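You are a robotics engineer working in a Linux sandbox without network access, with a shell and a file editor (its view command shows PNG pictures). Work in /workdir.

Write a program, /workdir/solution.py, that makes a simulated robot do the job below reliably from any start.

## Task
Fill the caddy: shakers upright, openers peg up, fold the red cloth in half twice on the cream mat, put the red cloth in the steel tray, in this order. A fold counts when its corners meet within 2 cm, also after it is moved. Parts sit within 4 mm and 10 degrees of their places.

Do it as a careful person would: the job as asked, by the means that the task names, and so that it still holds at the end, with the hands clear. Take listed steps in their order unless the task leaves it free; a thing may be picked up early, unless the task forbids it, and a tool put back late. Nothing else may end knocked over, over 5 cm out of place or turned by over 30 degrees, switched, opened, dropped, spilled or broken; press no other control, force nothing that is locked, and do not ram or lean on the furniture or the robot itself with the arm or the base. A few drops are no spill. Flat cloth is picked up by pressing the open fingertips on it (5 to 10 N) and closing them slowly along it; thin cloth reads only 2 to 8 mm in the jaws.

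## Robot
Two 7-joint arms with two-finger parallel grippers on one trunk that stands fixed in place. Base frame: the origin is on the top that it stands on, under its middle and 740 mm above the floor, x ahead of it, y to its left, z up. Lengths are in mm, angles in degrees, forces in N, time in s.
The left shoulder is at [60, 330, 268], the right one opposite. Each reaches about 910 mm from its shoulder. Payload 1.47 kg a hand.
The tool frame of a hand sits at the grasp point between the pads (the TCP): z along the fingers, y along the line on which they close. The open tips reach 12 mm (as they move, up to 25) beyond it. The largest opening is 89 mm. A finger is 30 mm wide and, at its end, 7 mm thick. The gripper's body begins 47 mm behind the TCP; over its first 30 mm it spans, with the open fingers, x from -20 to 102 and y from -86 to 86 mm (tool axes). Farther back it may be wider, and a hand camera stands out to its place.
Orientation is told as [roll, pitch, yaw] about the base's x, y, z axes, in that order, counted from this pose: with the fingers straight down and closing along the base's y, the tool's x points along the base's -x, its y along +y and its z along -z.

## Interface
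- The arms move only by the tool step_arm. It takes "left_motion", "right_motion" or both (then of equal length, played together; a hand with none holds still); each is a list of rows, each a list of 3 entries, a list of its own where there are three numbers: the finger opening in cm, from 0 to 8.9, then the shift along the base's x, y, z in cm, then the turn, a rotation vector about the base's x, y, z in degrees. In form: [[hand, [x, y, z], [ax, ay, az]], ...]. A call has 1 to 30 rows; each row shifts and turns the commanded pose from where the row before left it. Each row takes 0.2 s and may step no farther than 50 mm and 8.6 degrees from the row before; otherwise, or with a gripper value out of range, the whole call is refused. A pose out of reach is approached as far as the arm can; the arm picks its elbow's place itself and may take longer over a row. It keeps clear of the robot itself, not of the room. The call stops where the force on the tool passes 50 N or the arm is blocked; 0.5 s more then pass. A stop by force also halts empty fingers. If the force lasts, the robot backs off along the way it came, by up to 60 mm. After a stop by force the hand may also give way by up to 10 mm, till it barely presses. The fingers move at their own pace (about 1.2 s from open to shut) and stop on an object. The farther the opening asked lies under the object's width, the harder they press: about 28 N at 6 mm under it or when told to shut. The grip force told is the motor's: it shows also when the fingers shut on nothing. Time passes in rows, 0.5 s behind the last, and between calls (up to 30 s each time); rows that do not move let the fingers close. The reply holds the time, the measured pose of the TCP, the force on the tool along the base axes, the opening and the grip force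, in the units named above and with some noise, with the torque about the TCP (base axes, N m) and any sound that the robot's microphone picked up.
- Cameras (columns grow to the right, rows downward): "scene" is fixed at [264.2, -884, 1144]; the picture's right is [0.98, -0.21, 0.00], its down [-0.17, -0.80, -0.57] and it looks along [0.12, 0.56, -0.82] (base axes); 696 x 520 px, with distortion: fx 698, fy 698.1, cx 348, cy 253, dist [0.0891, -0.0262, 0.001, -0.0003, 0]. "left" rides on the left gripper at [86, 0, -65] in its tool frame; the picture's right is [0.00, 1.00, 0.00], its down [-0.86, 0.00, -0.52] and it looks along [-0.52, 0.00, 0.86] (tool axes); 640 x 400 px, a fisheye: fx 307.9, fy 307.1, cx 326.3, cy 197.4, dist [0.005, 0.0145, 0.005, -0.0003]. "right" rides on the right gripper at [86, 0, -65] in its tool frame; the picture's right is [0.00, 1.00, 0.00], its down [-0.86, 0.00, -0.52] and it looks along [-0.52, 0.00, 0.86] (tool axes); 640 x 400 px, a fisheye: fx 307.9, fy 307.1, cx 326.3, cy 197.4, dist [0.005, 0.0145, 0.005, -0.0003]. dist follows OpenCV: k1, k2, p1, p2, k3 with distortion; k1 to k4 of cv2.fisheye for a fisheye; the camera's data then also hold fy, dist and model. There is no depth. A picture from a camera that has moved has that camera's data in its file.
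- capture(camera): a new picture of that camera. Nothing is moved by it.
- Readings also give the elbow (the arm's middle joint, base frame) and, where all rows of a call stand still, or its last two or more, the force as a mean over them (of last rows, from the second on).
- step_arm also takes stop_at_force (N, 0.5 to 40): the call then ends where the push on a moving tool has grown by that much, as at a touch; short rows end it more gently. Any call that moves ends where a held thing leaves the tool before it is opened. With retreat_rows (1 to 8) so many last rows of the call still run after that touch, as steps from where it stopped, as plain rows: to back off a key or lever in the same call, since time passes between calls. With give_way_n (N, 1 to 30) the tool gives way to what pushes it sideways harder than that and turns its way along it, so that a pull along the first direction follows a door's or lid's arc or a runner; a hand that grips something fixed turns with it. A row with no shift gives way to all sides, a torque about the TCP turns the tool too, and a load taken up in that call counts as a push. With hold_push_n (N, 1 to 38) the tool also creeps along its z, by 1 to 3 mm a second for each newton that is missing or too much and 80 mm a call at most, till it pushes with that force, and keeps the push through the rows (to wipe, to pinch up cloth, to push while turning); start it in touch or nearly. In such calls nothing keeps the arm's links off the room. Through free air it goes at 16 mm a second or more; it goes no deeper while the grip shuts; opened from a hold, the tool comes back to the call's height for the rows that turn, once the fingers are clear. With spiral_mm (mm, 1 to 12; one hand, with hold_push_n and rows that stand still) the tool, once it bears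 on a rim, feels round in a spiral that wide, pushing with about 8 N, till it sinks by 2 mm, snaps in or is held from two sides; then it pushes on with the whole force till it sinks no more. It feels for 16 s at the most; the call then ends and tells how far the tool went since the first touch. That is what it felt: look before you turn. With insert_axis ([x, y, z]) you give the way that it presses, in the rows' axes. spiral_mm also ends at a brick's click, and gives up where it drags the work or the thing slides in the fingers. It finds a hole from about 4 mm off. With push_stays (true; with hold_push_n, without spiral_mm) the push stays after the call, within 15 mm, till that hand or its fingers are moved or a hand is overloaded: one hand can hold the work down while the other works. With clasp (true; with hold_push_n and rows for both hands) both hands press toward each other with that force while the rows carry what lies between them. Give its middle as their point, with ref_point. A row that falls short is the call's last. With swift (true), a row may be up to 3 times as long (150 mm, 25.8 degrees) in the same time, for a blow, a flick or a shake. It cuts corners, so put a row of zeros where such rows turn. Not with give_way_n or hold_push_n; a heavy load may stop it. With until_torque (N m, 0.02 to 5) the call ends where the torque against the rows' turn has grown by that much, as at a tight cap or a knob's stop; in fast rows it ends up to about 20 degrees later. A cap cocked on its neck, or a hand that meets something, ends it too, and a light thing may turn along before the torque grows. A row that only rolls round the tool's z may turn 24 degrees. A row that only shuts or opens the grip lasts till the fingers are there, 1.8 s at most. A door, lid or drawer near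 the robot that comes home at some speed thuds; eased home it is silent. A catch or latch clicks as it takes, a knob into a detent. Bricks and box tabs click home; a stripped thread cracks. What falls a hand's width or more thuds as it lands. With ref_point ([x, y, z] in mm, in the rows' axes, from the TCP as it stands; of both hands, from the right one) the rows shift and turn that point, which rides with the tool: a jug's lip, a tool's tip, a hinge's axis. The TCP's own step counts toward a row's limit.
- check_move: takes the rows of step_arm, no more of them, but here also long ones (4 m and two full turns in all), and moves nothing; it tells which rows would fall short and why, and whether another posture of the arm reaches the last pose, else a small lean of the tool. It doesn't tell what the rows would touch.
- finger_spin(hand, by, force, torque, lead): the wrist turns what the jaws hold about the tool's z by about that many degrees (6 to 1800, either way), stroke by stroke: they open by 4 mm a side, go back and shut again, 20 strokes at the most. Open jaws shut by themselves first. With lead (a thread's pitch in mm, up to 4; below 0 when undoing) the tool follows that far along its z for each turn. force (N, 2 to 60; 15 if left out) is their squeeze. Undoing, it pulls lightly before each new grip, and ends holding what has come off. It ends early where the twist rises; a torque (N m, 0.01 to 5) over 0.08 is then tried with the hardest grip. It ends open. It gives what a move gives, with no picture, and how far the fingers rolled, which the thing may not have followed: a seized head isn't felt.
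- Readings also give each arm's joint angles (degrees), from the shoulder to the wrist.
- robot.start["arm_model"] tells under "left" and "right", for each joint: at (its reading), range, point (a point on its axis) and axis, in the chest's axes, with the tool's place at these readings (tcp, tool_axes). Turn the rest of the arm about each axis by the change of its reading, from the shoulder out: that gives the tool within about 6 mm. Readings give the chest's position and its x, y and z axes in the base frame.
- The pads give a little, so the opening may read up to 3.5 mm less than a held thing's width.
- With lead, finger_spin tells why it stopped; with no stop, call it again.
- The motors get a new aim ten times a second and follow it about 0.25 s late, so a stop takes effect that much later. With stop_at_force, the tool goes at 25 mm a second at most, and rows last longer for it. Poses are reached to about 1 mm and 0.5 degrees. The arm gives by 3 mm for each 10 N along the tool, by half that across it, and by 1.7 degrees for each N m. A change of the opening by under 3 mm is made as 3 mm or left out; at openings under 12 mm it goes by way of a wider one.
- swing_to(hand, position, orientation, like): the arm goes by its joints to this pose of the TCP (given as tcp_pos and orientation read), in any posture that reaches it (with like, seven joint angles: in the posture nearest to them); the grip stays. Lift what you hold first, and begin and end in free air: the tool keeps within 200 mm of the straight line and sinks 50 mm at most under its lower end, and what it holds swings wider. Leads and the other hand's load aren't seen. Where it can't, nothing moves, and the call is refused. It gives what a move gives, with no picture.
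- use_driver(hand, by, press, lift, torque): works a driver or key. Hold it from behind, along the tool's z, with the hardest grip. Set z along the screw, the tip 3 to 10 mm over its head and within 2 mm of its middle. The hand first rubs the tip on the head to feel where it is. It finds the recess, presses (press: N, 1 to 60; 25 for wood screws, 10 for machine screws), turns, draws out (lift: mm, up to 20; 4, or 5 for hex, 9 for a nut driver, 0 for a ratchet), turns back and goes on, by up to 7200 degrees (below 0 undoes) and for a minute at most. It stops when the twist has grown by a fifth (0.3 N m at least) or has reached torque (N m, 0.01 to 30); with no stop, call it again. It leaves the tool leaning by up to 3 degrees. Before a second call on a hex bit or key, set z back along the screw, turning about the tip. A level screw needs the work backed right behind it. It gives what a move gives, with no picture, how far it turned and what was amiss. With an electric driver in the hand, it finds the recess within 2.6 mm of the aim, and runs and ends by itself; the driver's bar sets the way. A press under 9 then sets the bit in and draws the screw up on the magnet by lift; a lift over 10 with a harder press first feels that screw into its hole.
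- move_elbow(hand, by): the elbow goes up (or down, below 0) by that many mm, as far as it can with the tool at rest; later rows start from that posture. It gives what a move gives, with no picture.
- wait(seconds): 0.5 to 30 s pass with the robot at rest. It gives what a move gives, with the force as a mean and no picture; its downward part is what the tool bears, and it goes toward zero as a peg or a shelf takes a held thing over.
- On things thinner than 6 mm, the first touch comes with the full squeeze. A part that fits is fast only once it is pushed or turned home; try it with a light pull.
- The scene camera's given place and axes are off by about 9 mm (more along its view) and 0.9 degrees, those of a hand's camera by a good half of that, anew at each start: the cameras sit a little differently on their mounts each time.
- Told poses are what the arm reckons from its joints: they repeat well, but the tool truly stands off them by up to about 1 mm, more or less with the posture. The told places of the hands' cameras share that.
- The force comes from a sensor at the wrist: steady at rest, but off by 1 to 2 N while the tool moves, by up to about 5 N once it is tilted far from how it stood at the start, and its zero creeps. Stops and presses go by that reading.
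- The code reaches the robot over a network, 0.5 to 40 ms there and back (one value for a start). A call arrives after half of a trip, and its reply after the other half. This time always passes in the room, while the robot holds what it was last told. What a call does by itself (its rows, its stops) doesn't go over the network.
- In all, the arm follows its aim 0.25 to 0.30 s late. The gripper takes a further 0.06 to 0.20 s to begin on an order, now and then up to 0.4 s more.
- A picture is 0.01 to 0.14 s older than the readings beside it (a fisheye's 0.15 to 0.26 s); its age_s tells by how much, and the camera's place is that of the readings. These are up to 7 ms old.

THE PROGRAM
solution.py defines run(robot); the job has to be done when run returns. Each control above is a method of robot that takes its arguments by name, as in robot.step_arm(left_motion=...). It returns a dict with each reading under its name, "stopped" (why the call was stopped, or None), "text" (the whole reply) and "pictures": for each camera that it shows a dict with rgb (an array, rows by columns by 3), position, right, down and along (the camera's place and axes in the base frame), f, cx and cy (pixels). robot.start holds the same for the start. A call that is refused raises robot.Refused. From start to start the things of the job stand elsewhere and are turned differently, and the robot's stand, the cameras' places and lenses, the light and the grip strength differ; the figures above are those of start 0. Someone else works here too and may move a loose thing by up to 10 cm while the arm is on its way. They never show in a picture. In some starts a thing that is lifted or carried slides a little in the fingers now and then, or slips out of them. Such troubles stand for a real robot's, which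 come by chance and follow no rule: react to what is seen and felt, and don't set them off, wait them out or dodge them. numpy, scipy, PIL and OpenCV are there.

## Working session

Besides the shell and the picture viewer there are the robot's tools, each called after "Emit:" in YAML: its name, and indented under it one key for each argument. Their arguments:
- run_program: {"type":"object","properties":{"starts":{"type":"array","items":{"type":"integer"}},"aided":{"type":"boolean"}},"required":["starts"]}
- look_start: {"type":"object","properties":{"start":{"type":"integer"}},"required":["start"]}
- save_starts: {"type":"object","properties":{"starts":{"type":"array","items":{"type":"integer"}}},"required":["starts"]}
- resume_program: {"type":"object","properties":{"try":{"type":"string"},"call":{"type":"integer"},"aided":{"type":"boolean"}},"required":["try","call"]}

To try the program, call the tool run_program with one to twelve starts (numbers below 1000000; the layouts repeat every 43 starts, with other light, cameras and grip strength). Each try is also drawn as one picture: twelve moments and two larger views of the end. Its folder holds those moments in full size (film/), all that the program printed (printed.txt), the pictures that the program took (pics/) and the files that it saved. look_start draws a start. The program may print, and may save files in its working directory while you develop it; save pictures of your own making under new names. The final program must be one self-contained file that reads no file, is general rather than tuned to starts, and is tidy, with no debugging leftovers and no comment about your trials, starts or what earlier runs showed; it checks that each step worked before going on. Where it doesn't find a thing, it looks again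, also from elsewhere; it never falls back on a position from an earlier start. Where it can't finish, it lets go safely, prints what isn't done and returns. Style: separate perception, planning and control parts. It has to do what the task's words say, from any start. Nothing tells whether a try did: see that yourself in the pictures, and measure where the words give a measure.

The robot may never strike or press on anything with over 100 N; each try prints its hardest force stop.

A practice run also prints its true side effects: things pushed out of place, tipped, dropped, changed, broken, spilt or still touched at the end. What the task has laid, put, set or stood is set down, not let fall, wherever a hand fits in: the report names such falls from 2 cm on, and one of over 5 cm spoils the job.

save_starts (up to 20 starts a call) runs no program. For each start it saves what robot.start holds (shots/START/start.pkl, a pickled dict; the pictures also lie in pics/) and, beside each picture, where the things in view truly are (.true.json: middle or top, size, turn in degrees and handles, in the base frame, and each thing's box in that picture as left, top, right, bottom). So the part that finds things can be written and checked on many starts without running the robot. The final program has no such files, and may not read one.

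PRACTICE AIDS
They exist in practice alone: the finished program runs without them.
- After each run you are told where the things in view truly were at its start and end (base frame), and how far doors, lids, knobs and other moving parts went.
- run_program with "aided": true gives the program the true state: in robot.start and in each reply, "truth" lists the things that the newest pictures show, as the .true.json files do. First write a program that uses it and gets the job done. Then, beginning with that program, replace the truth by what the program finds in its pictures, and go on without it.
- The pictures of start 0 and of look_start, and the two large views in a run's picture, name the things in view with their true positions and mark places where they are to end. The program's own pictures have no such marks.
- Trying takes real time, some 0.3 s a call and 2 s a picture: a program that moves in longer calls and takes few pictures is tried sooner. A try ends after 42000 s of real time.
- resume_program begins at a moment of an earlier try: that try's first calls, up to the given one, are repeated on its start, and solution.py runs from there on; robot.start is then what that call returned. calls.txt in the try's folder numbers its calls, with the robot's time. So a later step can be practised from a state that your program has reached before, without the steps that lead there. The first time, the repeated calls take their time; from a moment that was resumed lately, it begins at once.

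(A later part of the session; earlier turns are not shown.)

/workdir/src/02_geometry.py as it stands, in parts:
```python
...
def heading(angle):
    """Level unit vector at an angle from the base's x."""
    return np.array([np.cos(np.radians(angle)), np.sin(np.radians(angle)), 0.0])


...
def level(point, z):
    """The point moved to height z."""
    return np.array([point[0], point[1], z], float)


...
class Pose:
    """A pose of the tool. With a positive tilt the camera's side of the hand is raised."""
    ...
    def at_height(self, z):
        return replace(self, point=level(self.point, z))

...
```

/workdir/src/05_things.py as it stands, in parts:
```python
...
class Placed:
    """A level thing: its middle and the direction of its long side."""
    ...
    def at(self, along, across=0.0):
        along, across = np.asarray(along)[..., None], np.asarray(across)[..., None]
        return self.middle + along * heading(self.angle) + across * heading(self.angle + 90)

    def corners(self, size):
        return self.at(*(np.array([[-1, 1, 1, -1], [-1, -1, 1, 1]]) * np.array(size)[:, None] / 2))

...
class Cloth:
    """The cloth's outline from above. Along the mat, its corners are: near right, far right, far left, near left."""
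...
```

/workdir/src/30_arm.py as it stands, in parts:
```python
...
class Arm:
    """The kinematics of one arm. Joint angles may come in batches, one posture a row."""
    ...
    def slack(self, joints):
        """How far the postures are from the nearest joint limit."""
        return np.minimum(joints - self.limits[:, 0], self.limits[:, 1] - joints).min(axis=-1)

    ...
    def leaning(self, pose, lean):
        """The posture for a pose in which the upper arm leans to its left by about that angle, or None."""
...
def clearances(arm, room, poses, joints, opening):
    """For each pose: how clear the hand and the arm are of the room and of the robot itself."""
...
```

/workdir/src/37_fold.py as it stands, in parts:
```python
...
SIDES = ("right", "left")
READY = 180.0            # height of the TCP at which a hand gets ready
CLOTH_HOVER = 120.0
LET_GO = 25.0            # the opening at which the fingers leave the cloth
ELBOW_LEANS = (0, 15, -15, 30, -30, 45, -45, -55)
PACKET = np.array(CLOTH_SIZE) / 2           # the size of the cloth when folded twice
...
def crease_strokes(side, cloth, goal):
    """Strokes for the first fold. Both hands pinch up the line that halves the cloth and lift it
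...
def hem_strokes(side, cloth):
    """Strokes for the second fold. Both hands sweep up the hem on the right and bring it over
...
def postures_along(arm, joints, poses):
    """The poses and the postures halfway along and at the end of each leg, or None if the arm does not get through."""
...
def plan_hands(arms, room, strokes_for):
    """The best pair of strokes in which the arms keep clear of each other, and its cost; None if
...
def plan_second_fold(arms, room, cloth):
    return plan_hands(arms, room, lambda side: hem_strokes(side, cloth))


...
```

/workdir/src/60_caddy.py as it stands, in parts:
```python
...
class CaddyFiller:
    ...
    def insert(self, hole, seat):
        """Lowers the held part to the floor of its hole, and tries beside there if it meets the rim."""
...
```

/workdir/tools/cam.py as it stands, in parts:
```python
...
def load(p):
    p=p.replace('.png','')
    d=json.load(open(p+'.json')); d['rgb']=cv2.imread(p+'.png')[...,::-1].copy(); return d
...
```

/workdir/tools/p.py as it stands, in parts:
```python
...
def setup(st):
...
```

```bash
cd /workdir; cat src/35_plan.py src/50_scout.py
```

```text
# ---------------------------------------------------------------- planning: ways, looks and parts

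HOVER = 165.0            # height of the TCP from which a part is measured and approached
ENTRY = 12.0             # height of a carried part's foot over the caddy before it goes in
SWINGS = (0.0, 25.0, -25.0)
WIDE_SWINGS = (*SWINGS, 55.0, -55.0)


def ranked(arm, room, poses, opening, costs, least_gap=1.0, swing=0.0):
    """The usable poses as (cost, pose, joints), with tight places and strained postures last."""
    joints, slack = arm.postures(poses, swing)
    gaps = clearances(arm, room, poses, joints, opening)
    strain = np.maximum(25 - slack, 0) / 8 + np.maximum(20 - abs(joints[:, 5]), 0) / 5 + abs(swing) / 25
    costs = np.array(costs) + strain + abs(joints[:, 4]) / 60 + abs(joints[:, 6]) / 200 + np.maximum(16 - gaps, 0) / 3
    return [(costs[i], arm.wound(poses[i], joints[i]), joints[i]) for i in np.argsort(costs)
            if slack[i] > 4 and gaps[i] >= least_gap]


def passable(arm, room, joints, way, opening, least_gap=1.0):
    """The posture at the end of a way that the arm can follow without touching anything, or None."""
    path = arm.follow(joints, way)
    if len(path) == len(way) and clearances(arm, room, way, path, opening).min() >= least_gap:
        return path[-1]
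    return None


def plan_travel(arm, room, start, joints, goal, opening):
    """A way through the free air to a pose: up, round the shoulder and down. None if there is none."""
    for rise in (0, 60, 130):
        ends = [pose.at_height(max(pose.point[2], HOVER + rise)) for pose in (start, goal)]
        way = straight(start, ends[0]) + arm.arc(*ends) + straight(ends[1], goal)
        postures, slack = arm.postures(way)
        if passable(arm, room, joints, way, opening) is not None or (
                slack.min() > 2 and abs(np.diff(postures, axis=0)).max() < 60
                and clearances(arm, room, way, postures, opening).min() >= 1.0):
            return way
    return None


def plan_looks(arm, room, target, distance, yaws, aims):
    """Poses from which the camera sees the target, best from straight above. By the aims it may
    look past the target, which brings that out of the way of the fingers."""
    poses, costs = [], []
    for yaw, lean in itertools.product(yaws, (0, 15, 30, 45)):
        place = target + distance * (np.cos(np.radians(lean)) * UP - np.sin(np.radians(lean)) * heading(yaw))
        for aim in aims:
            pose = Pose(place, yaw, CAMERA_LEAN - lean - aim).carrying(CAMERA, place)
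            if pose.point[2] >= HOVER - 25:
                poses.append(pose)
                costs.append(lean / 12 + aim / 40)
    return [choice[1:] for choice in ranked(arm, room, poses, WIDEST, costs, 15.0)] if poses else []


@dataclass(frozen=True)
class Transfer:
    """How a part gets to its goal. `joints` is the posture over the grip."""
    grip: Pose
    joints: np.ndarray
    opening: float
    seat: Pose           # with the part at its goal


def grip_on(part, yaw, tilt):
    """The pose that grips an upright part by its upper half, or a lying one near its head."""
    kind, reach = part.kind, tip_reach(2 * part.kind.radius)
    pose = Pose(part.foot, yaw, tilt)
    if part.upright:
        return pose.carrying(UP * (reach - 13), part.foot + UP * (kind.length - 21))
    # The fingers' lowest corner ends under the part's axis, and the corner nearest to its foot
    # far enough from the foot to stay above the caddy.
    corners = np.array([[x, 0.0, reach] for x in (-FINGER_HALF_WIDTH, FINGER_HALF_WIDTH)]) @ pose.axes.T
    along = CADDY_TOP - CADDY_FLOOR + 1.5 - (corners @ part.axis).min()
    return pose.moved(part.axis * along - UP * (min(kind.radius - 2, 12.0) + corners[:, 2].min()))


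def grip_choices(part, goal):
    """Ways to hold a part, as (cost, tilt and yaws at the grip, tilt and yaws at the goal)."""
    any_yaw, angle = np.arange(0, 360, 10), bearing(part.axis)
    if part.upright:
        return [(abs(tilt) / 12, tilt, any_yaw, tilt, any_yaw) for tilt in (0, -12, -22, -32, 15)]
    if goal.upright:
        return ([(abs(tilt + 25) / 10, tilt, [angle + 180], tilt + 90, any_yaw) for tilt in (-15, -20, -25, -30)]
                + [(3.0, tilt, [angle], tilt - 90, any_yaw) for tilt in (55, 62)])
    return [(abs(tilt) / 12, tilt, [angle + turn], tilt, [bearing(goal.axis) + turn])
            for tilt in (0, -20, -30, 20, 40, 55) for turn in (0, 180)]


def plan_carry(arm, room, load, start, joints, goal):
    """The lowest clear way on which the hand brings its load to a pose, and the posture there; or None."""
    for rise in (0, 20, 45, 75, 110):
        ends = [pose.at_height(max(start.point[2], goal.point[2]) + rise) for pose in (start, goal)]
        across = arm.arc(*ends)
        if room.gaps(placed_balls([ends[0], *across], part_balls(load))).min() >= ENTRY - 3:
            way = straight(start, ends[0], 25.0) + across + straight(ends[1], goal, 25.0)
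            path = arm.follow(joints, way)
            if len(path) < len(way):
                break
            if clearances(arm, room, way, path, 2 * load.kind.radius).min() >= 1.0:
                return way, path[-1]
    return None


def entry_of(seat):
    return seat.moved(UP * (CADDY_TOP - CADDY_FLOOR + ENTRY))


def sightings(arm, room, load, seat):
    """Poses near a seat from which the camera sees the load's hole past the load, the best first."""
    rim = ring(level(seat.to_base(load.foot), CADDY_TOP), load.kind.radius + 5, 8)
    poses, costs = [], []
    shifts = np.arange(-120.0, 121.0, 20.0)
    for x, y, rise in itertools.product(shifts, shifts, (0.0, 54.0)):
        pose = entry_of(seat).moved([x, y, rise])
        eye, held = pose.to_base(CAMERA), load.carried_by(pose)
        right, down, along = ((rim - eye) @ pose.axes @ CAMERA_AXES).T
        if ((abs(right) < 0.8 * along).all() and (abs(down / along + 0.2) < 0.4).all()
                and not hidden(eye, rim, [held, *room.seated]).any() and room.gaps(part_balls(held)) > ENTRY - 3):
            poses.append(pose)
            costs.append(np.linalg.norm((rim.mean(axis=0) - eye)[:2]) / 20 + np.hypot(x, y) / 80 + rise / 25
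                         + max(25 - room.inland(held.foot), 0) / 20)
    found = [choice for swing in SWINGS if poses
             for choice in ranked(arm, room, poses, 2 * load.kind.radius, costs, swing=swing)[:2]]
    return [pose for _, pose, _ in sorted(found, key=lambda choice: choice[0]) if abs(pose.yaw - seat.yaw) < 1]


def plan_sighting(arm, room, load, start, joints, seat):
    """The way to a sighting from which the hand gets on to the seat, or None."""
    for pose in sightings(arm, room, load, seat)[:3]:
        there = plan_carry(arm, room, load, start, joints, pose)
        if there is not None and plan_lowering(arm, room, load, pose, there[1], seat) is not None:
            return there[0]
    return None


def plan_lowering(arm, room, load, start, joints, seat):
    """The way to just over a seat to which the hand can then go straight down, or None."""
    way, posture = plan_carry(arm, room, load, start, joints, entry_of(seat)) or (None, None)
    if way is None or passable(arm, room, posture, straight(way[-1], seat), 2 * load.kind.radius) is None:
        return None
    return way


def plan_seats(arm, room, goal, foot, tilt, yaws):
    """Poses, as (cost, pose), that hold a part at its goal; `foot` is its foot in the tool frame."""
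    turn = room.caddy.angle if goal.upright else 0.0
    seats = [Pose(goal.foot, yaw + turn, tilt).carrying(foot, goal.foot) for yaw in yaws]
    found = {}
    for swing in SWINGS:
        for cost, seat, _ in ranked(arm, room, seats, 2 * goal.kind.radius + 10, [0] * len(seats), swing=swing):
            found.setdefault(round(seat.yaw), (cost, seat))
    return sorted(found.values(), key=lambda choice: choice[0])[:10]


def plan_grips(arm, room, part, tilt, yaws):
    """Grips to which the open hand can go straight down, as (cost, transfer without a seat, posture at the grip)."""
    opening = 2 * part.kind.radius + (24 if part.upright else 10)
    grips = [grip_on(part, yaw, tilt) for yaw in yaws]
    for swing in WIDE_SWINGS:
        for cost, grip, _ in ranked(arm, room, grips, opening, [0] * len(grips), swing=swing)[:6]:
            hover = grip.at_height(HOVER)
            (joints,), (slack,) = arm.postures([hover], swing)
            if slack > 4 and abs(arm.wound(hover, joints).yaw - hover.yaw) < 1:
                lowered = passable(arm, room, joints, [hover, *straight(hover, grip, 25.0)], opening)
                if lowered is not None:
                    yield cost + max(12 - abs(lowered[5]), 0) / 3, Transfer(grip, joints, opening, None), lowered


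def plan_transfer(arm, room, part, goal):
    """The best way to bring a part to a goal in the caddy or on the table, or None."""
    others = room.without(part)
    plan_way = plan_sighting if goal.in_caddy else plan_lowering
    pairs = []
    for cost, tilt, yaws, seat_tilt, seat_yaws in grip_choices(part, goal):
        starts = list(itertools.islice(plan_grips(arm, others, part, tilt, yaws), 6))
        if starts:
            ends = plan_seats(arm, others, goal, starts[0][1].grip.to_tool(part.foot), seat_tilt, seat_yaws)
            pairs += [(cost + a + b + abs(start.grip.yaw - seat.yaw) / 150, replace(start, seat=seat), posture)
                      for (a, start, posture), (b, seat) in itertools.product(starts, ends)]
    for _, transfer, posture in sorted(pairs, key=lambda pair: pair[0])[:40]:
        if plan_way(arm, others, part.held_in(transfer.grip), transfer.grip, posture, transfer.seat) is not None:
            return transfer
    return None


def plan_shunt(arm, room, part, goal):
    """A way to move an awkward part to a free place from which it can reach its goal, or None."""
    others = room.without(part)
    if not any(next(plan_grips(arm, others, part, tilt, yaws), None) for _, tilt, yaws, *_ in grip_choices(part, part)):
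        return None
    moved = []
    for place in Grid(room.caddy.at(0), (500, 500), 35.0, room.caddy.angle).points.reshape(-1, 3):
        away = heading(bearing(place - arm.shoulder))
        moved.append(Part(part.kind, level(place, 0), UP) if part.upright else
                     Part(part.kind, level(place, part.kind.radius) - away * part.kind.length / 2, away))
    moved.sort(key=lambda there: np.linalg.norm(there.middle - part.middle) / 3
               + abs(np.linalg.norm(level(there.middle - arm.shoulder, 0)) - 360))
    for there in itertools.islice(filter(others.bare, moved), 10):
        transfer = plan_transfer(arm, room, part, there)
        if transfer is not None and plan_transfer(arm, others, there, goal) is not None:
            return there, transfer
    return None


# ---------------------------------------------------------------- control: looking

PARK = Pose(np.array([280.0, 290.0, 330.0]), 300.0)          # of the left hand
# The place of the right hand's camera and the hand's yaw for the first views of the table.
OVERVIEWS = (((350.0, -250.0, 420.0), 180.0), ((300.0, -250.0, 400.0), 90.0))
# What it looks at when these do not show everything.
SEARCH_TARGETS = ((450, -330, 0), (200, -230, 0), (300, -480, 0), (420, -30, 0), (200, 50, 0), (550, -180, 0))


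class Scout:
    """Looks with the right hand's camera and keeps `room` up to date."""

    def __init__(self, rig):
        self.rig = rig
        self.arm = rig.arms["right"]
        self.room = Room()
        self.mount = np.zeros(6)
        self.table = None

    def shoot(self):
        return self.rig.robot.capture(camera="right")["pictures"]["right"]

    def look(self):
        return Picture(self.shoot(), self.mount, self.table)

    def look_at(self, target, distance, yaws=range(0, 360, 15), aims=(0, 15)):
        """A picture of the target from the best pose that the hand can get to."""
        start, joints = self.rig.pose("right"), self.rig.joints("right")
        for pose, posture in plan_looks(self.arm, self.room, target, distance, yaws, aims)[:12]:
            if plan_travel(self.arm, self.room, start, joints, pose, self.rig.opening["right"]) is not None:
                self.rig.travel("right", self.room, pose, posture)
                return self.look()
        raise Failure("there is no place to look from")

    def park_left(self):
        start = self.rig.pose("left")
        raised = start.at_height(max(start.point[2], PARK.point[2]))
        self.rig.move({"left": [raised, replace(raised, point=PARK.point, yaw=raised.yaw + 60)]})
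        self.rig.swing("left", PARK, self.rig.arms["left"].postures([PARK])[0][0])

    def unwind(self):
        """Turns the right hand away from the end of its wrist's range."""
        start = self.rig.pose("right")
        turn = self.arm.sense * np.clip(self.rig.joints("right")[6], -80, 80)
        self.rig.move({"right": [replace(start, yaw=start.yaw + turn)]})

    def overviews(self):
        shots = []
        for place, yaw in OVERVIEWS:
            pose = Pose(np.zeros(3), yaw, CAMERA_LEAN).carrying(CAMERA, np.array(place))
            (posture,), _ = self.arm.postures([pose])
            self.rig.travel("right", self.room, self.arm.wound(pose, posture), posture)
            shots.append(self.shoot())
        return shots

    def search(self, pictures, find, what, first_targets=()):
        """What find(pictures) gives, with pictures from elsewhere added until it gives something."""
        for target in (*first_targets, *SEARCH_TARGETS):
            if (found := find(pictures)) is not None:
                return found
            try:
                pictures.append(self.look_at(np.array(target, float), 380.0))
            except Failure as failure:
                print(f"A look was left out: {failure}")
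        if (found := find(pictures)) is None:
            raise Failure(f"{what} was not found")
        return found

    def survey(self):
        """Finds the mat, calibrates the camera on the cloth and then finds everything else."""
        self.park_left()
        self.unwind()
        shots = self.overviews()
        self.table = table_colour(shots)
        pictures = [Picture(shot, self.mount, self.table) for shot in shots]
        self.find_surroundings(pictures)
        middle = self.room.mat.middle
        azimuth = bearing(middle - self.arm.shoulder)
        for distance, turn in ((240.0, 60), (380.0, 150), (240.0, 240)):
            pictures.append(self.look_at(middle, distance, yaws=azimuth + turn + np.array([0, -15, 15, -30, 30])))
        self.mount = calibrate_mount([picture.shot for picture in pictures[-3:]], shots, self.table, middle)
        pictures = [Picture(picture.shot, self.mount, self.table) for picture in pictures]
        self.find_surroundings(pictures)
        self.find_parts(pictures)

    def find_surroundings(self, pictures):
        room = self.room
        room.mat = self.search(pictures, lambda seen: find_sheet(seen, ["cream", "cloth"], MAT_SIZE, MAT_TOP), "the mat")
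        room.wall = find_wall(pictures, room.mat)
        room.tray = self.search(pictures, lambda seen: find_sheet(seen, ["steel"], TRAY_SIZE, TRAY_RIM - 2), "the tray")

    def find_parts(self, pictures):
        """Finds the caddy and the parts that are not in it yet."""
        room = self.room
        room.caddy = self.search(pictures, lambda seen: find_caddy(seen, room.filled), "the caddy")
        wanted = [kind for hole, (kind, _, _) in enumerate(HOLES) if hole not in room.filled]
        loose = []
        for kind in dict.fromkeys(wanted):
            def enough(seen):
                parts = find_parts(seen, kind, room.floor)
                return parts[:wanted.count(kind)] if len(parts) >= wanted.count(kind) else None

            loose += self.search(pictures, enough, f"the {kind.name}")
        room.loose = tuple(loose)

    def check_caddy(self):
        """Looks into the caddy and notes which of its holes are filled."""
        room = self.room
        picture = self.look_at(room.caddy.middle, 270.0, yaws=room.caddy.angle + np.arange(0, 360, 30))
        fitted, share = fit_caddy([picture], room.caddy, room.filled)
        guesses = [fitted] if share > 0.6 else [room.caddy, fitted, find_caddy([picture], room.filled) or fitted]
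        room.caddy = max(guesses, key=lambda caddy: len(filled_holes(picture, caddy)))
        room.filled = filled_holes(picture, room.caddy)
        print("  check", round(share, 2), sorted(room.filled))
        return picture

    def find_parts_anew(self):
        """Looks for the caddy and the parts again, first where the hand is."""
        pictures = []
        try:
            pictures.append(self.look_at(level(self.rig.pose("right").point, 0), 300.0))
        except Failure as failure:
            print(f"A look was left out: {failure}")
        pictures += [Picture(shot, self.mount, self.table) for shot in self.overviews()]
        self.room.caddy = self.search(pictures, lambda seen: find_caddy(seen, self.room.filled), "the caddy")
        self.find_parts([*pictures, self.check_caddy()])
```

```bash
cd /workdir; cat src/60_caddy.py; cat tools/p.py tools/mk.py tools/st.py tools/hem.py tools/load.py dev/spy.py dev/r1.py
```

```text
# ---------------------------------------------------------------- control: filling the caddy

RIGHT = ("right",)
DEPTH = CADDY_TOP - CADDY_FLOOR
# Where the hole is felt for, along and across the hand: a part may have slid in the fingers.
PROBES = ((0, 0), (2, 0), (-2, 0), (4, 0), (-4, 0), (0, 1.6), (0, -1.6), (6, 0), (-6, 0))


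class CaddyFiller:
    """Puts the shakers and then the openers into their holes with the right hand."""

    def __init__(self, rig, scout):
        self.rig, self.scout, self.room, self.arm = rig, scout, scout.room, rig.arms["right"]
        self.load = None        # the held part, in the tool frame
        self.missed = None      # the part that last seemed gone at the look just before the grip

    def fill(self):
        for attempt in range(14):
            try:
                if attempt:
                    self.rig.rise("right", HOVER)
                    self.scout.find_parts_anew()
                while len(self.room.filled) < len(HOLES):
                    self.move_part()
                self.scout.check_caddy()
                if len(self.room.filled) == len(HOLES):
                    return
                print("! A part is not in its hole: looking for it.")
            except Failure as failure:
                print(f"! Looking again, because {failure}.")
        raise Failure("not every part got into its hole")

    def move_part(self):
        hole, part, goal, transfer = self.approach()
        self.take(part, transfer.grip)
        try:
            if goal.in_caddy:
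                self.insert(hole, transfer.seat)
                self.room.filled |= {hole}
            else:
                self.set_down(transfer.seat.carrying(self.load.foot, goal.foot))
                self.room.loose += (goal,)
        except Failure:
            if self.holds():
                self.put_back(transfer.grip)
            raise
        finally:
            self.release()

    def choose(self):
        """The next hole, its part, where that goes now and how. Shakers come before openers."""
        goals = {hole: seated(self.room.caddy, hole) for hole in range(len(HOLES)) if hole not in self.room.filled}
        holes = sorted(goals, key=lambda hole: np.linalg.norm(goals[hole].foot - self.arm.shoulder))
        for openers in (False, True):
            jobs = [(hole, part) for hole in holes for part in self.room.loose
                    if part.kind is goals[hole].kind and (part.kind is OPENER) == openers]
            for hole, part in jobs:
                if (transfer := plan_transfer(self.arm, self.room, part, goals[hole])) is not None:
                    return hole, part, goals[hole], transfer
            for hole, part in jobs:
                if (shunt := plan_shunt(self.arm, self.room, part, goals[hole])) is not None:
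                    return hole, part, *shunt
        raise Failure(f"the hand cannot get at the {goals[holes[0]].kind.name}")

    def approach(self):
        """Brings the open hand over the next part and measures it from there."""
        for _ in range(4):
            hole, part, goal, transfer = self.choose()
            self.rig.travel("right", self.room, transfer.grip.at_height(HOVER), transfer.joints, transfer.opening)
            seen = self.measure(part)
            print("  seen", part.kind.name, part.foot.round(1), seen and (seen.foot.round(1), round(float(bearing(seen.axis) - bearing(part.axis)), 1)))
            if seen is None:
                break
            self.room.loose = (*self.room.without(part).loose, seen)
            turn = wrap(bearing(seen.axis) - bearing(part.axis))
            if np.linalg.norm(seen.middle - part.middle) < 8 and abs(turn) < 12:
                grip = grip_on(seen, transfer.grip.yaw + turn, transfer.grip.tilt)
                return hole, seen, goal, replace(transfer, grip=grip)
        raise Failure(f"the {part.kind.name} is not where it was")

    def measure(self, part):
        """Measures a part from here and, if a glare spoils that, from beside here."""
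        hover = self.rig.pose("right")
        asides = [hover.moved(heading(hover.yaw + turn) * 60) for turn in (90, -90, 0, 180)]
        pictures = [self.scout.look()]
        seen = measure_part(pictures, part)
        for pose in [pose for pose in asides if passable(self.arm, self.room, self.rig.joints("right"), straight(
                hover, pose), self.rig.opening["right"], 10.0) is not None][:2]:
            if seen is None:
                self.rig.move({"right": [pose]}, still=1)
                pictures.append(self.scout.look())
                seen = measure_part(pictures, part)
        return seen

    def holds(self):
        return self.load is not None and -4.5 < self.rig.width("right") - 2 * self.load.kind.radius < 2.5

    def take(self, part, grip):
        rig = self.rig
        rig.move({"right": [grip.at_height(HOVER), grip.moved(UP * (45 if part.upright else 25))]}, still=1)
        seen, score = fit_part([self.scout.look()], part, (4.0, 2.0))
        print("  again", round(score, 2), (seen.middle - part.middle).round(1))
        found_again = self.missed is not None and np.linalg.norm(self.missed.middle - part.middle) < 4
        if not found_again and (score < 0.25 or np.linalg.norm(seen.middle - part.middle) > 9):
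            self.missed = part
            raise Failure(f"the {part.kind.name} has moved")
        if rig.feel("right", [grip, grip], 9.0):
            raise Failure(f"the fingers met something on the way to the {part.kind.name}")
        rig.grip(RIGHT, 2 * part.kind.radius - 8)
        self.load = part.held_in(rig.pose("right"))
        if not self.holds():
            self.release()
            raise Failure(f"the {part.kind.name} is not between the fingers")
        self.room.loose = self.room.without(part).loose

    def carry(self, plan_way, seat):
        room = replace(self.room, allowance=1.5)
        way = plan_way(self.arm, room, self.load, self.rig.pose("right"), self.rig.joints("right"), seat)
        if way is None:
            raise Failure(f"there is no clear way for the {self.load.kind.name}")
        self.rig.move({"right": way}, still=2)
        if not self.holds():
            raise Failure(f"the {self.load.kind.name} slipped out of the fingers")

    def sight(self, hole, seat):
        """Carries the part to where its hole is in view, and tells the seat as measured from there."""
        room = self.room
        for _ in range(3):
            seat = seat.carrying(self.load.foot, seated(room.caddy, hole).foot)
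            self.carry(plan_sighting, seat)
            pictures, held = [self.scout.look()], [self.load.carried_by(self.rig.pose("right"))]
            caddy, share = fit_caddy(pictures, room.caddy, room.filled, held)
            print("  caddy", caddy.middle.round(1), round(caddy.angle, 1), "share", round(share, 2), "shift", (seated(caddy, hole).foot - seated(room.caddy, hole).foot).round(1))
            if share > 0.55:
                room.caddy = caddy
                return seat.carrying(self.load.foot, seated(caddy, hole).foot)
            if (caddy := find_caddy(pictures, room.filled, held)) is None:
                break
            seat, room.caddy = replace(seat, yaw=seat.yaw + wrap(caddy.angle - room.caddy.angle)), caddy
        raise Failure("the caddy is not where it was")

    def insert(self, hole, seat):
        """Lowers the held part to the floor of its hole, and tries beside there if it meets the rim."""
        rig = self.rig
        seat = self.sight(hole, seat)
        self.carry(plan_lowering, seat)
        for along, across in PROBES:
            aim = seat.moved(heading(seat.yaw) * along + heading(seat.yaw + 90) * across)
            rig.move({"right": [aim.at_height(rig.pose("right").point[2])]})
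            if self.sinks(aim) or self.sinks(aim):
                print("  inserted", hole, (rig.pose("right").point - seat.point).round(1))
                return
            print("! rim", hole, along, across, (rig.pose("right").point - seat.point).round(1))
            rig.move({"right": [rig.pose("right").moved(UP * 6)]})
        raise Failure(f"the {self.load.kind.name} does not go into its hole")

    def sinks(self, seat):
        """Lowers the held part until it meets something; tells whether that is the floor of its hole."""
        heights = [*np.arange(DEPTH + 8, DEPTH - 5, -1.7), *np.arange(DEPTH - 8, 3, -4.0), *np.arange(3, -6, -2.0)]
        now = self.rig.pose("right").point[2] - seat.point[2]
        self.rig.feel("right", [seat.moved(UP * height) for height in heights if height < now], 4.0)
        if not self.holds():
            raise Failure(f"the {self.load.kind.name} slipped out of the fingers")
        return self.rig.pose("right").point[2] < seat.point[2] + DEPTH / 2

    def set_down(self, seat):
        self.carry(plan_lowering, seat)
        self.rig.feel("right", [seat.moved(UP * 10), seat.moved(-UP * 3)], 4.0, step=3.0)

    def put_back(self, grip):
        """Sets the held part down where it was, or else right under the hand."""
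        try:
            self.set_down(grip)
        except Failure:
            self.rig.feel("right", [self.rig.pose("right").at_height(20.0)], 4.0)

    def release(self):
        """Lets go and draws the fingers back and up."""
        width, self.load = 2 * self.load.kind.radius, None
        pose = self.rig.pose("right").moved(UP * 1.0)
        self.rig.move({"right": [pose]})
        self.rig.grip(RIGHT, max(width, self.rig.width("right")) + 9)
        self.rig.move({"right": [pose.moved(-pose.axes[:, 2] * 25)]}, step=25.0)
        self.rig.rise("right", HOVER)
import sys,time; sys.path.insert(0,'/workdir/tools')
from load import *
import load
def setup(st):
    start=pickle.load(open(f'shots/{st}/start.pkl','rb')); T={}
    for f in glob.glob(f'shots/{st}/**/*.true.json',recursive=True)+glob.glob(f'shots/{st+43}/**/*.true.json',recursive=True):
        t=json.load(open(f)); T.update({x['name']:x for x in (t if isinstance(t,list) else t['things'])})
    mat=Placed(level(T['cream mat']['top'],0),T['cream mat']['yaw']+90); mat=replace(mat,angle=wrap(2*mat.angle)/2)
    T.setdefault('steel tray',dict(centre=mat.at(205,-295),yaw=mat.angle)); T.setdefault('stall caddy',dict(centre=mat.at(-80,-365),yaw=mat.angle))
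    tray=Placed(level(T['steel tray']['centre'],0),mat.angle+wrap(2*(T['steel tray']['yaw']-mat.angle))/2)
    cn=[n for n in T if 'caddy' in n][0]; c=T[cn]
    caddy=Placed(level(c.get('centre',c.get('top')),CADDY_TOP),c['yaw'])
    room=Room(mat=mat,tray=tray,wall=Placed(mat.at(365),mat.angle),caddy=caddy,filled=frozenset(range(5)))
    o=np.array(T['red cloth']['own_corners'],float)[[1,2,3,0]]*(1,1,0)
    return start,room,Cloth(o),c
def check(st):
    start,room,cloth,c=setup(st); arms={s:Arm(start,s) for s in SIDES}; t=time.time()
    strokes,mid=plan_first_fold(arms,room,cloth); t1=time.time()-t
    if strokes is None: print(st,'NONE'); return
    folded=Cloth(Placed(mid,room.mat.angle).corners((PACKET[0],283))); s2,cost=plan_second_fold(arms,room,folded)
    k=folded.corners; packet=Cloth(np.array([(k[0]+k[3])/2,(k[1]+k[2])/2,k[2],k[3]])); tw=plan_tow(arms['right'],room,packet)
    J=lambda x:str(x.joints[[1,2,6]].round().astype(int).tolist()).replace(' ','')
    f=lambda s:' '.join(J(x) for x in s.values())
    print(st,room.mat.middle[:2].round(),round(room.mat.angle),'end',round(room.mat.local(k[1])[0]),f'{t1:.1f}s',f(strokes),'|',round(cost,1),f(s2),'|',tw and J(tw))
if __name__=='__main__':
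  for st in sys.argv[1:]:
    if '=' in st: exec(st,load.G); print(st)
    else: check(int(st))
# kinematic mock of the control with perception stubbed
import sys,os,pickle; sys.path.insert(0,'/workdir/dev'); sys.path.insert(0,'/workdir/tools'); os.chdir('/workdir')
import p, load, mock, numpy as np, time
G=load.G
for st in sys.argv[1:]:
    if '=' in st: exec(st,G); continue
    st=int(st)
    start,room,cloth,c=p.setup(st); t=time.time()
    m=mock.Mock(st,G,mock.CL); rig=G['Rig'](m); scout=G['Scout'](rig); scout.room=room; scout.look=lambda:None; scout.park_left(); scout.unwind()
    G['cloth_shift']=lambda *a:np.zeros(3); G['stripes_angle']=lambda pic,near,angle:angle-8
    f=G['ClothFolder'](rig,scout); n=[0]
    def fc(seen,near,angle):
        n[0]+=1
        return cloth if n[0]==1 else G['Cloth'](G['Placed'](near if n[0]<4 else room.tray.middle,angle).corners(G['SHAPES'][min(n[0]-1,2)].size))
    G['find_cloth']=fc; G['print']=lambda *a: print(*a) if a[0].startswith('!') else None
    f.fold_twice(); f.put_in_tray(); print(st,'ok',round(m.st['time']),round(time.time()-t))
import sys,glob,pickle,numpy as np,itertools
def runs(n): return sorted(glob.glob(f'/workdir/runs/{n}_start*'),key=lambda r:int(r.split('start')[1]))
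def I(x): return str(np.round(x).astype(int).tolist()).replace(' ','')
sp=lambda c:max(np.linalg.norm(a-b) for a,b in itertools.combinations(c,2))
def loc(P,pts):
    a=np.radians(P['angle']); return (np.array(pts,float)-P['middle'])[...,:2]@np.array([[np.cos(a),-np.sin(a)],[np.sin(a),np.cos(a)]])
if __name__=='__main__':
  for run in runs(sys.argv[1]):
    try: D=pickle.load(open(run+'/stages.pkl','rb'))
    except Exception: print(run,'-'); continue
    o=run.split('start')[1]+': '+' '.join(f'{k}={v}'.replace(' ','') for k,v in D['v'].items() if k!='start'); last=None; picks=0
    for s in D['S']:
        t=s['tag']
        if t=='lift': o+=f" w{s['w'][0]}/{s['w'][1]}"; picks+=1
        if t[0]!='m' or t=='m0' or 'c' not in s or not picks: continue
        c=s['c']; picks=0
        if t=='m1': o+=f" |1 L{I(c[0]-c[3])} R{I(c[1]-c[2])}"
        else:
            d=c-c[3]; o+=f" |2 *{sp(c):.0f}/{sp(np.c_[c,s['z']]):.0f}* 0{I(d[0])} 1{I(d[1])} 2{I(d[2])} z{I(s['z'])}"
            if c[3][1]<-100: o+=f" tray{I(loc(s['tray'],s['seen_cloth']))}"
    print(o)
import sys; sys.path.insert(0,'/workdir/tools')
from load import *
from st import runs,I,loc,sp
from mont import mont
ims=[];lab=[]
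for r in runs(sys.argv[1]):
    run=r.split('/')[-1]
    try: D=pickle.load(open(r+'/stages.pkl','rb'))
    except Exception: continue
    S=D['S']
    for i,s in enumerate(S):
        if s['tag']=='top':
            pre,lift=S[i-2],S[i-1]; c=pre['c']
            rel=lambda s:np.c_[s['c']-s['tips'][0],s['z']]
            o=f"{run[9:]} w{lift['w'][0]}/{lift['w'][1]} pre 1{I(rel(pre)[1][:2])} 2{I(rel(pre)[2][:2])}"
            for x in S[i-1:i+2]:
                o+=f" |{x['tag']} 1{I(rel(x)[1])} 2{I(rel(x)[2])}"+(f" sl{I(x['c'][3]-c[3])}" if x['tag']!='laid' else f" 3{I(rel(x)[3][:2])}")
                if x['tag']=='top': o+=' aim'+(I(loc(dict(x['mat'],middle=np.zeros(3)),x['shift'])) if x['shift'] is not None else 'None')
            print(o)
            for x in S[i-1:i+3]:
                p=stage_pic(run,x); ims.append(p.shot['rgb'][...,::-1].copy()); lab.append(f"{run[9:]} {x['tag']}")
mont(ims,4,400,'/workdir/view/c.png',lab)
import sys,glob,json,pickle,cv2,numpy as np,os
G={}
exec(''.join(open(f).read() for f in sorted(glob.glob('/workdir/src/*.py'))),G)
def shot(path):
    j=json.load(open(path.replace('.png','.json'))); j['rgb']=cv2.imread(path)[...,::-1].copy(); return j
def pic(run,n,cam='right'):
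    m,t=pickle.load(open(f'/workdir/runs/{run}/mount.pkl','rb')); return G['Picture'](shot(f'/workdir/runs/{run}/pics/{int(n):03d}_{cam}.png'),m,t)
def pics(run,cam='right'): return sorted(int(os.path.basename(f)[:3]) for f in glob.glob(f'/workdir/runs/{run}/pics/*_{cam}.png'))[1:]
globals().update({k:v for k,v in G.items() if not k.startswith('__')})
def captures(run,cam='right'):
    """spy call number -> picture number"""
    ns=[n for n,name,kw,r in pickle.load(open(f'/workdir/runs/{run}/log.pkl','rb')) if name=='capture' and kw['camera']==cam]
    return dict(zip(ns,pics(run,cam)))
def stages(run): return pickle.load(open(f'/workdir/runs/{run}/stages.pkl','rb'))['S']
def stage_pic(run,s,cam='right'):
    c=captures(run,cam); return pic(run,c[max(n for n in c if n<=s['n'])],cam)
def topview(p,g):
    px=p.project(g.points).astype(np.float32); return cv2.remap(p.shot['rgb'][...,::-1],px[...,0],px[...,1],1)


import sys, time, pickle, traceback
class Spy:
    """Development only: logs every call and keeps the truth away from the program."""
    def __init__(s, robot):
        s._r=robot; s.start=robot.start; s.Refused=robot.Refused; s.n=0; s.truth=robot.start.get('truth') or []; s.log=[]; s.last=robot.start
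    def __getattr__(s, name):
        f=getattr(s._r,name)
        def call(**kw):
            t=time.time(); s.n+=1
            opts={k:(np.round(v,2).tolist() if isinstance(v,(list,float)) else v) for k,v in kw.items() if not k.endswith('_motion')}
            try: r=f(**kw)
            except s.Refused as e:
                print(f'#{s.n} {name} REFUSED {e}'); raise
            s.log.append((s.n,name,kw,{k:v for k,v in r.items() if k!='pictures'}))
            if name=='capture':
                s.truth=r.get('truth') or s.truth; print(f'#{s.n} capture {kw["camera"]}')
                for t in r.get('truth') or []:
                    if t['name']=='red cloth' and SHOW_CLOTH: print('   CLOTH',np.array(t['own_corners']).astype(int).tolist(),'top',t['top_z'])
            elif name=='check_move': print(f'#{s.n} check', {k:v for k,v in r.items() if k not in('pictures','truth')})
            else:
                s.last=r; hs=[h for h in('left','right') if h+'_motion' in kw or kw.get('hand')==h] or ['right']
                rows=len(kw.get(hs[0]+'_motion',[])); note=[l for l in r['text'].split('\n') if l and not l.startswith(('left_','right_','time','chest','left joints','right joints','stopped'))]
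                print(f"#{s.n} [{r['time']:.1f}] {name}{rows or ''} {opts or ''} "+' | '.join(f"{h[0]} p{r[h+'_tcp_pos']} o{r[h+'_orientation']} F{r[h+'_wrist_force']} w{r[h+'_width']} g{r[h+'_finger_force']} j{np.round(r[h+'_joint angles']).astype(int).tolist()}" for h in hs)+f" ({time.time()-t:.0f}s)"+(f" STOP {r['stopped'][:75]}" if r['stopped'] else '')+(f" NOTE {note}" if note else ''))
            return r
        return call
SHOW_CLOTH=False
_run=run
def run(robot):
    global SPY
    out=sys.stdout; sys.stdout=open('out.txt','w',buffering=1); SPY=Spy(robot)
    try: _run(SPY)
    except BaseException: traceback.print_exc(file=sys.stdout); print("!! "+traceback.format_exc().strip().split("\n")[-1])
    finally:
        pickle.dump(SPY.log,open('log.pkl','wb')); sys.stdout.close(); sys.stdout=out
        print(''.join(l for l in open('out.txt') if l.startswith(('Done','Not done','!')))[:500])


def run(robot):
    rig = Rig(robot); scout = Scout(rig)
    scout.survey()
    print(scout.room, scout.mount.round(2))
    pickle.dump((scout.mount, scout.table), open('mount.pkl','wb'))
    CaddyFiller(rig, scout).fill()
    print('Done caddy', rig.state['time'])
```

```bash
cd /workdir; ls shots | sort -n | tr '\n' ' '; echo; python3 tools/st.py 023; time python3 tools/p.py "HEM_INSETS['right']=30" 0 2 5 14 22 4 9 13
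```

```text
0 1 2 3 4 5 6 7 8 9 10 11 12 13 14 15 16 17 18 19 20 21 22 23 24 25 26 27 28 29 30 31 32 33 34 35 36 37 38 39 40 41 42 43 44 45 46 47 48 49 50 51 52 53 54 55 56 57 58 59 
0:  w2.5/2.9 |1 L[-10,2] R[-5,3] w7.6/2.5 |2 *18/23* 0[-10,2] 1[-5,1] 2[5,-8] z[7,13,22,5] w4.0/24.3 |2 *19/24* 0[-7,3] 1[-3,0] 2[6,-11] z[7,13,22,5] tray[[-60,-94],[135,-75],[123,54],[-66,49]]
1: ir=30 sp=(0,3) TOW_HEIGHT=60.0 w2.7/2.7 |1 L[-9,3] R[-5,3] w7.6/2.3 |2 *12/19* 0[-9,4] 1[-9,4] 2[0,-4] z[6,14,21,5] w4.8/24.4 |2 *13/15* 0[-9,4] 1[-9,6] 2[1,-2] z[7,12,17,5] tray[[-93,-120],[93,-88],[68,44],[-115,11]]
2: ir=45 sp=(0,10) TOW_WAY=((-85.0,20.0),(-72.0,-90.0)) w2.7/2.7 |1 L[-10,3] R[-2,2]
3: ir=45 sp=(5,5) HEM_LEAN=30.0 TOW_WAY=((-85.0,20.0),(-72.0,-90.0)) TOW_HEIGHT=60.0 w2.8/2.8 |1 L[-9,3] R[-4,4] w2.4/2.0 |2 *62/63* 0[-16,-3] 1[-8,-40] 2[0,-62] z[5,12,13,5]
4: ir=60 sp=(8,8) w2.9/2.9 |1 L[-11,4] R[-6,3] w2.3/2.9 |2 *184/185* 0[-14,-3] 1[-4,-8] 2[94,-152] z[5,11,14,5] w3.6/25.2 |2 *165/166* 0[-10,3] 1[-4,-5] 2[40,-155] z[6,11,23,5] tray[[-62,-68],[118,-94],[137,41],[-45,72]]
5: ir=60 sp=(4,14) TOW_HEIGHT=60.0 w2.7/2.7 |1 L[-9,4] R[-4,3] w2.1/2.4 |2 *233/233* 0[-11,6] 1[5,-1] 2[140,-172] z[6,27,5,5]
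7: ir=95 single=1 HEM_LEAN=35.0 TOW_HEIGHT=60.0 w2.9/2.9 |1 L[-11,3] R[-4,2]
8: ir=80 single=1 w2.9/2.3 |1 L[-5,4] R[-4,4] w2.3/24.4 |2 *246/246* 0[-5,4] 1[-1,0] 2[-28,-241] z[7,8,12,5]
9: ir=70 sp=(10,12) TOW_WAY=((-85.0,20.0),(-72.0,-90.0)) w2.9/2.9 |1 L[-10,4] R[-3,3] w2.0/2.3 |2 *211/211* 0[-29,-19] 1[20,17] 2[87,-183] z[5,10,5,6]
11: ir=95 single=1 TOW_WAY=((-85.0,20.0),(-72.0,-90.0)) w3.0/3.0 |1 L[-10,3] R[-3,2]
13: ir=70 sp=(10,12) HEM_BRUSH=14.0 TOW_HEIGHT=80.0 w2.8/2.8 |1 L[-11,4] R[-6,3] w2.0/2.0 |2 *238/238* 0[-25,-6] 1[-22,-5] 2[130,-187] z[5,18,5,5]
14: ir=80 sp=(12,14) TOW_WAY=((-85.0,20.0),(-72.0,-90.0)) TOW_HEIGHT=60.0 w2.7/2.7 |1 L[-10,2] R[-3,3]
HEM_INSETS['right']=30
0 [429.  30.] 0 end 120 3.6s [-12,-5,94] [-12,-5,93] | 3.2 [-15,1,-100] [49,72,65] | [29,-3,-16]
2 [429. -20.] 0 end 120 4.4s [-10,-5,93] [-5,-3,93] | 3.2 [-19,3,-101] [55,71,67] | [23,-3,-20]
5 [379. -20.] 0 end 120 3.5s [-22,-7,94] [-15,-5,94] | 3.2 [-30,6,-104] [49,73,72] | [16,-2,-17]
14 [379.  30.] 0 end 120 4.1s [-18,-6,94] [-21,-7,94] | 3.2 [-24,4,-101] [45,77,70] | [22,-3,-13]
22 [429. -70.] 0 end 120 3.4s [-16,-5,93] [-6,-3,94] | 3.2 [-33,-46,-104] [51,52,62] | [18,-2,-24]
4 [353. -29.] 45 end 180 18.3s [0,-4,67] [-34,1,8] | 4.9 [28,86,-120] [15,0,78] | [25,-2,-52]
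9 [282. -29.] 45 end 150 14.1s [-16,-5,73] [-42,2,20] | 7.2 [-28,-59,-118] [3,0,86] | [11,-1,-45]
13 NONE
real	1m24.785s
user	1m22.835s
sys	0m0.690s
```

```bash
cd /workdir; sed -n 215,356p src/25_find.py
```

```text
        scores[np.linalg.norm(grid.points - grid.points[cells[-1]], axis=2) < 30] = 0
    return cells


def find_parts(pictures, kind, floor, middle=PARTS_MIDDLE, size=PARTS_SIZE):
    """The parts of this kind that the pictures show, the surest first.
    floor(points) tells the height on which a part would rest there."""
    grid = Grid(level(middle, 0), size, 2.5)
    near_table = ndimage.uniform_filter(mean_share(pictures, ["table", "cloth"], grid.points), 55) > 0.15
    grid.points[..., 2] = floor(grid.points)
    lying, angles = lying_scores(pictures, kind, grid)
    guesses = []
    for cell in peaks(lying * near_table, grid, 4):
        for axis in (heading(angles[cell]), -heading(angles[cell])):
            guesses.append(Part(kind, grid.points[cell] + UP * kind.radius - axis * kind.body / 2, axis))
    if kind is not OPENER:
        standing = shaker_scores(pictures, kind, grid) * near_table * (grid.points[..., 2] < CADDY_TOP)
        guesses += [Part(kind, grid.points[cell], UP) for cell in peaks(standing, grid, 3)]
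    fits = [fit_part(pictures, guess, (4.0, 2.0)) for guess in guesses]
    # From one side a standing shaker looks like a lying one, so the lying one has to fit better.
    fits = [(part, score * (1.0 if part.upright or kind is OPENER else 0.85)) for part, score in fits]
    found = []
    for part, score in sorted(fits, key=lambda fit: -fit[1]):
        if score > 0.55 and all(np.linalg.norm(part.middle - other.middle) > kind.radius + 14 for other in found):
            found.append(part)
    return found


def fit_cap(picture, kind, top, reach=14.0):
    """The middle of a shaker's cap near `top`, from its nine holes, and how well they match."""
    spacing = 0.36 * kind.radius
    grid = Grid(top, (2 * reach + 4 * spacing,) * 2, 0.3)
    view = picture.sample(picture.brightness, grid.points)
    if np.isnan(view).mean() > 0.3:
        return top, 0.0
    view = np.nan_to_num(view - np.nanmean(view)).astype(np.float32)
    view -= cv2.GaussianBlur(view, (0, 0), spacing * 0.6 / grid.pitch)
    near = np.linalg.norm(grid.points - top, axis=2) <= reach
    found = []
    for angle in range(0, 90, 5):
        along, across = kernel_axes(1.95 * spacing, grid.pitch, angle)
        disc = np.hypot(along, across) <= 1.95 * spacing
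        holes = sum(np.exp(-((along - i * spacing) ** 2 + (across - j * spacing) ** 2) / 2.6)
                    for i, j in itertools.product((-1, 0, 1), repeat=2))
        kernel = disc * (holes[disc].mean() - holes)
        spread = correlate(view ** 2, disc) - correlate(view, disc) ** 2 / disc.sum()
        scores = correlate(view, kernel) / np.sqrt(np.maximum(spread, 1e-2) * (kernel ** 2).sum())
        found.append(peak(np.where(near, scores, -1.0)))
    cell, score = max(found, key=lambda item: item[1])
    return grid.place(cell), score


def measure_part(pictures, part):
    """A part measured from close by, or None if the pictures do not show it well.
    A shaker is told by the holes in its cap, and by its outline only from several sides."""
    outline, agreement = fit_part(pictures, part, (4.0, 2.0, 1.0, 0.5))
    if part.upright:
        top, score = fit_cap(pictures[-1], part.kind, part.foot + UP * CAP_HOLES_HEIGHT)
        foot = level(top, part.foot[2])
        if score > 0.6 or (score > 0.4 and agreement > 0.5 and np.linalg.norm(foot - outline.foot) < 3):
            return replace(part, foot=foot)
    return outline if agreement > 0.65 and (len(pictures) > 1 or not part.upright) else None


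def filled_holes(picture, caddy):
    """The holes in which a picture from above shows their parts."""
    filled = set()
    for hole in range(len(HOLES)):
        part = seated(caddy, hole)
        top = ring(part.foot + UP * part.kind.length, 0.65 * part.kind.head_radius, 16)
        if mean_share([picture], [part.kind.head_colour], top).mean() > 0.5:
            filled.add(hole)
    return frozenset(filled)


def cloth_mask(pictures, grid):
    """The cells of a grid that the cloth covers, its white stripes included."""
    red = (mean_share(pictures, ["cloth"], grid.points) > 0.5).astype(np.uint8)
    red = cv2.morphologyEx(red, cv2.MORPH_OPEN, np.ones((int(4 / grid.pitch) | 1,) * 2, np.uint8))
    bridge = cv2.getStructuringElement(cv2.MORPH_ELLIPSE, (int(30 / grid.pitch) | 1,) * 2)
    labels, count = ndimage.label(cv2.morphologyEx(red, cv2.MORPH_CLOSE, bridge))
    if not count:
        return np.zeros_like(red, bool)
    return ndimage.binary_fill_holes(labels == 1 + np.argmax(np.bincount(labels.ravel())[1:]))


def find_wall(pictures, mat):
    """The table's end behind the mat, where the wall stands; its angle points into the wall."""
    ahead = Placed(level(mat.middle, 0), mat.angle)
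    distances = np.arange(MAT_SIZE[0] / 2 + 20, 900, 4.0)
    lanes = ahead.at(*np.meshgrid(distances, np.linspace(-100, 100, 9)))
    green = np.median(mean_share(pictures, ["table"], lanes), axis=0) > 0.4
    return Placed(ahead.at(distances[np.argmax(np.cumsum(green - 0.5))]), mat.angle)


def outermost(points, direction):
    return points[np.argsort(points @ heading(direction))[-12:]].mean(axis=0) + heading(direction) * 2


def find_cloth(pictures, near, angle):
    """The cloth near a place, at that place's height, or None if the pictures do not show all of
    its corners. These are counted from the side that runs about along `angle`."""
    grid = Grid(near, (640, 640), 1.0)
    points = grid.points[cloth_mask(pictures, grid)]
    if len(points) < 5000:
        return None
    angle += wrap(4 * (cv2.minAreaRect(points[:, :2].astype(np.float32))[2] - angle)) / 4
    corners = np.array([outermost(points, angle + turn) for turn in (-135, -45, 45, 135)])
    round_corners = np.concatenate([ring(corner, 10.0, 8) for corner in corners])
    return Cloth(corners) if (mean_share(pictures, COLOURS, round_corners) > 0).all() else None


def find_cloth_corner(picture, near, direction):
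    """The cloth's corner that points in a direction, if it is in view near a place; else None."""
    grid = Grid(near, (130, 130), 1.0, direction - 45)
    points = grid.points[cloth_mask([picture], grid)]
    if len(points) < 1500:
        return None
    corner = outermost(points, direction)
    in_view = np.isfinite(picture.share(["cloth"], ring(corner, 10.0, 8))).all()
    return corner if in_view and np.linalg.norm(corner - near) < 35 else None


def cloth_shift(picture, cloth, corners):
    """How far these corners of the cloth lie from where they were; None if the picture shows none of them near there."""
    course = bearing(cloth.corners[1] - cloth.corners[0])
    seen = {k: find_cloth_corner(picture, cloth.corners[k], course - 135 + 90 * k) for k in corners}
    shifts = [corner - cloth.corners[k] for k, corner in seen.items() if corner is not None]
    return np.mean(shifts, axis=0) if shifts else None


def stripes_angle(picture, near, angle):
    """The direction of the cloth's stripes round a place that is nearest to `angle`; None if too few are in view."""
    grid = Grid(near, (220, 220), 1.0)
    in_view = np.isfinite(picture.share(["cloth"], grid.points))
    inside = ndimage.binary_erosion(cloth_mask([picture], grid) & in_view, iterations=6)
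    if inside.sum() < 4000:
        return None
    view = cv2.GaussianBlur(np.nan_to_num(picture.sample(picture.brightness, grid.points)), (0, 0), 1.5)
    up, right = np.gradient(view)
    slopes = (right + 1j * up)[inside]
    return angle + wrap(np.angle((abs(slopes) * np.exp(4j * np.angle(slopes))).sum(), deg=True) - 4 * angle) / 4
```

```bash
cd /workdir; cat > tools/diag.py <<'EOF'
import sys; sys.path.insert(0,'/workdir/tools')
import p, load
from load import *
def why(arm,room,stroke,lean,aside):
    start,joints=stroke.start,arm.leaning(stroke.start,lean)
    if joints is None: return 'noIK'
    if arm.slack(joints)<4: return 'sl0'
    ready=Pose(level(start.point+aside,READY),start.yaw+arm.sense*(joints[6]-np.clip(joints[6],-100,100)))
    back=postures_along(arm,joints,[start,start.at_height(CLOTH_HOVER),ready])
    if back is None: return 'back'
    P=[start,*stroke.carry,*stroke.lay,*stroke.leave]
    on=postures_along(arm,joints,P)
    if on is None:
        for k in range(2,len(P)+1):
            if postures_along(arm,joints,P[:k]) is None:
                j=postures_along(arm,joints,P[:k-1]); j=j[1][-1] if j[1] else joints
                return f'on{k-1}j{np.argmin(np.minimum(j-arm.limits[:,0],arm.limits[:,1]-j))+1}'
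    way,path=back[0][::-1]+on[0],np.array(back[1][::-1]+on[1])
    if abs(path[0,2])>90: path[:,:3]=path[:,:3]*(1,-1,1)+np.copysign(180,path[0,2])*np.array([1,0,-1])
    sl=arm.slack(path); g=clearances(arm,room,way,path,LET_GO); j=path[sl.argmin()]
    return f'sl{sl.min():.0f}j{np.argmin(np.minimum(j-arm.limits[:,0],arm.limits[:,1]-j))+1}g{g.min():.0f}@{g.argmin()}'
for st in sys.argv[1:]:
    if '=' in st: exec(st,load.G); continue
    start,room,cloth,c=p.setup(int(st)); arms={s:Arm(start,s) for s in SIDES}
    for along in (90,120,150,180):
        goal=Placed(room.mat.at(along,10),room.mat.angle)
        folded=Cloth(replace(goal,middle=goal.at(-PACKET[0]/2)).corners((PACKET[0],283)))
        print(st,along,'f1',round(plan_hands(arms,room,lambda side:crease_strokes(side,cloth,goal))[1],1),'f2',round(plan_second_fold(arms,room,folded)[1],1))
        for side,turn in zip(SIDES,(-90,90)):
            for k,s in enumerate(hem_strokes(side,folded)):
                print('  ',side[0],k,' '.join(why(arms[side],room,s,l,heading(room.mat.angle+turn)*60) for l in sorted(ELBOW_LEANS)))
EOF
python3 tools/diag.py "HEM_INSETS['right']=30" 13
```

```text
13 90 f1 2.3 f2 inf
   r 0 sl-25j1g-0@19 sl-31j1g-0@19 sl14j7g-46@17 sl8j7g-27@17 on1j7 on4j7 on4j7 on5j7
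   r 1 sl-29j1g-19@21 sl18j7g-44@17 sl21j7g-28@17 sl8j7g-19@21 on1j7 on2j1 on2j1 on3j1
   l 0 on6j1 on5j1 on4j1 on6j4 on6j4 on6j4 on6j4 on6j4
   l 1 sl4j4g-23@3 sl4j4g5@3 on2j4 on8j4 on8j4 on8j4 on8j4 sl3j4g22@8
13 120 f1 2.3 f2 inf
   r 0 sl-26j1g30@19 sl-30j1g30@19 sl-36j1g30@19 back on1j7 on3j7 on4j7 on5j7
   r 1 sl-27j1g11@21 on5j4 sl18j7g-23@17 back on1j7 on2j1 on4j1 on5j7
   l 0 on7j4 on6j1 on4j1 on6j4 on6j4 on6j4 on6j4 on7j4
   l 1 sl6j4g-19@3 sl5j4g10@3 on2j4 on8j4 on8j4 sl3j4g61@3 sl3j4g61@3 sl5j4g21@7
13 150 f1 2.1 f2 inf
   r 0 sl-27j1g43@17 sl-30j1g43@17 sl-35j1g43@17 back on1j7 back on4j7 on5j7
   r 1 sl-27j1g41@17 sl-32j1g41@17 sl13j7g-33@17 back on1j7 back on4j7 on5j7
   l 0 sl4j4g-17@4 sl4j4g15@3 on5j1 on6j4 on6j4 on6j4 sl2j4g43@17 sl4j4g37@3
   l 1 sl8j4g-14@3 sl7j4g15@3 sl4j4g62@17 sl3j4g62@17 sl2j4g62@17 sl5j4g62@17 sl5j4g62@17 sl7j4g19@5
13 180 f1 1.6 f2 inf
   r 0 sl-28j1g43@17 sl-32j1g43@17 sl-37j1g43@17 back on1j7 on1j7 on4j7 on5j7
   r 1 sl-28j1g41@17 sl-32j1g41@17 sl7j7g-41@17 back on1j7 on1j7 on4j7 on5j7
   l 0 sl7j4g-14@3 sl7j4g17@3 sl4j4g43@17 on7j4 on6j4 sl3j4g43@17 sl5j4g43@17 sl7j4g32@4
   l 1 sl11j4g-14@3 sl10j4g17@3 on3j4 sl6j4g59@11 sl5j4g59@11 sl7j4g59@11 sl8j4g59@11 sl10j4g16@5
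```

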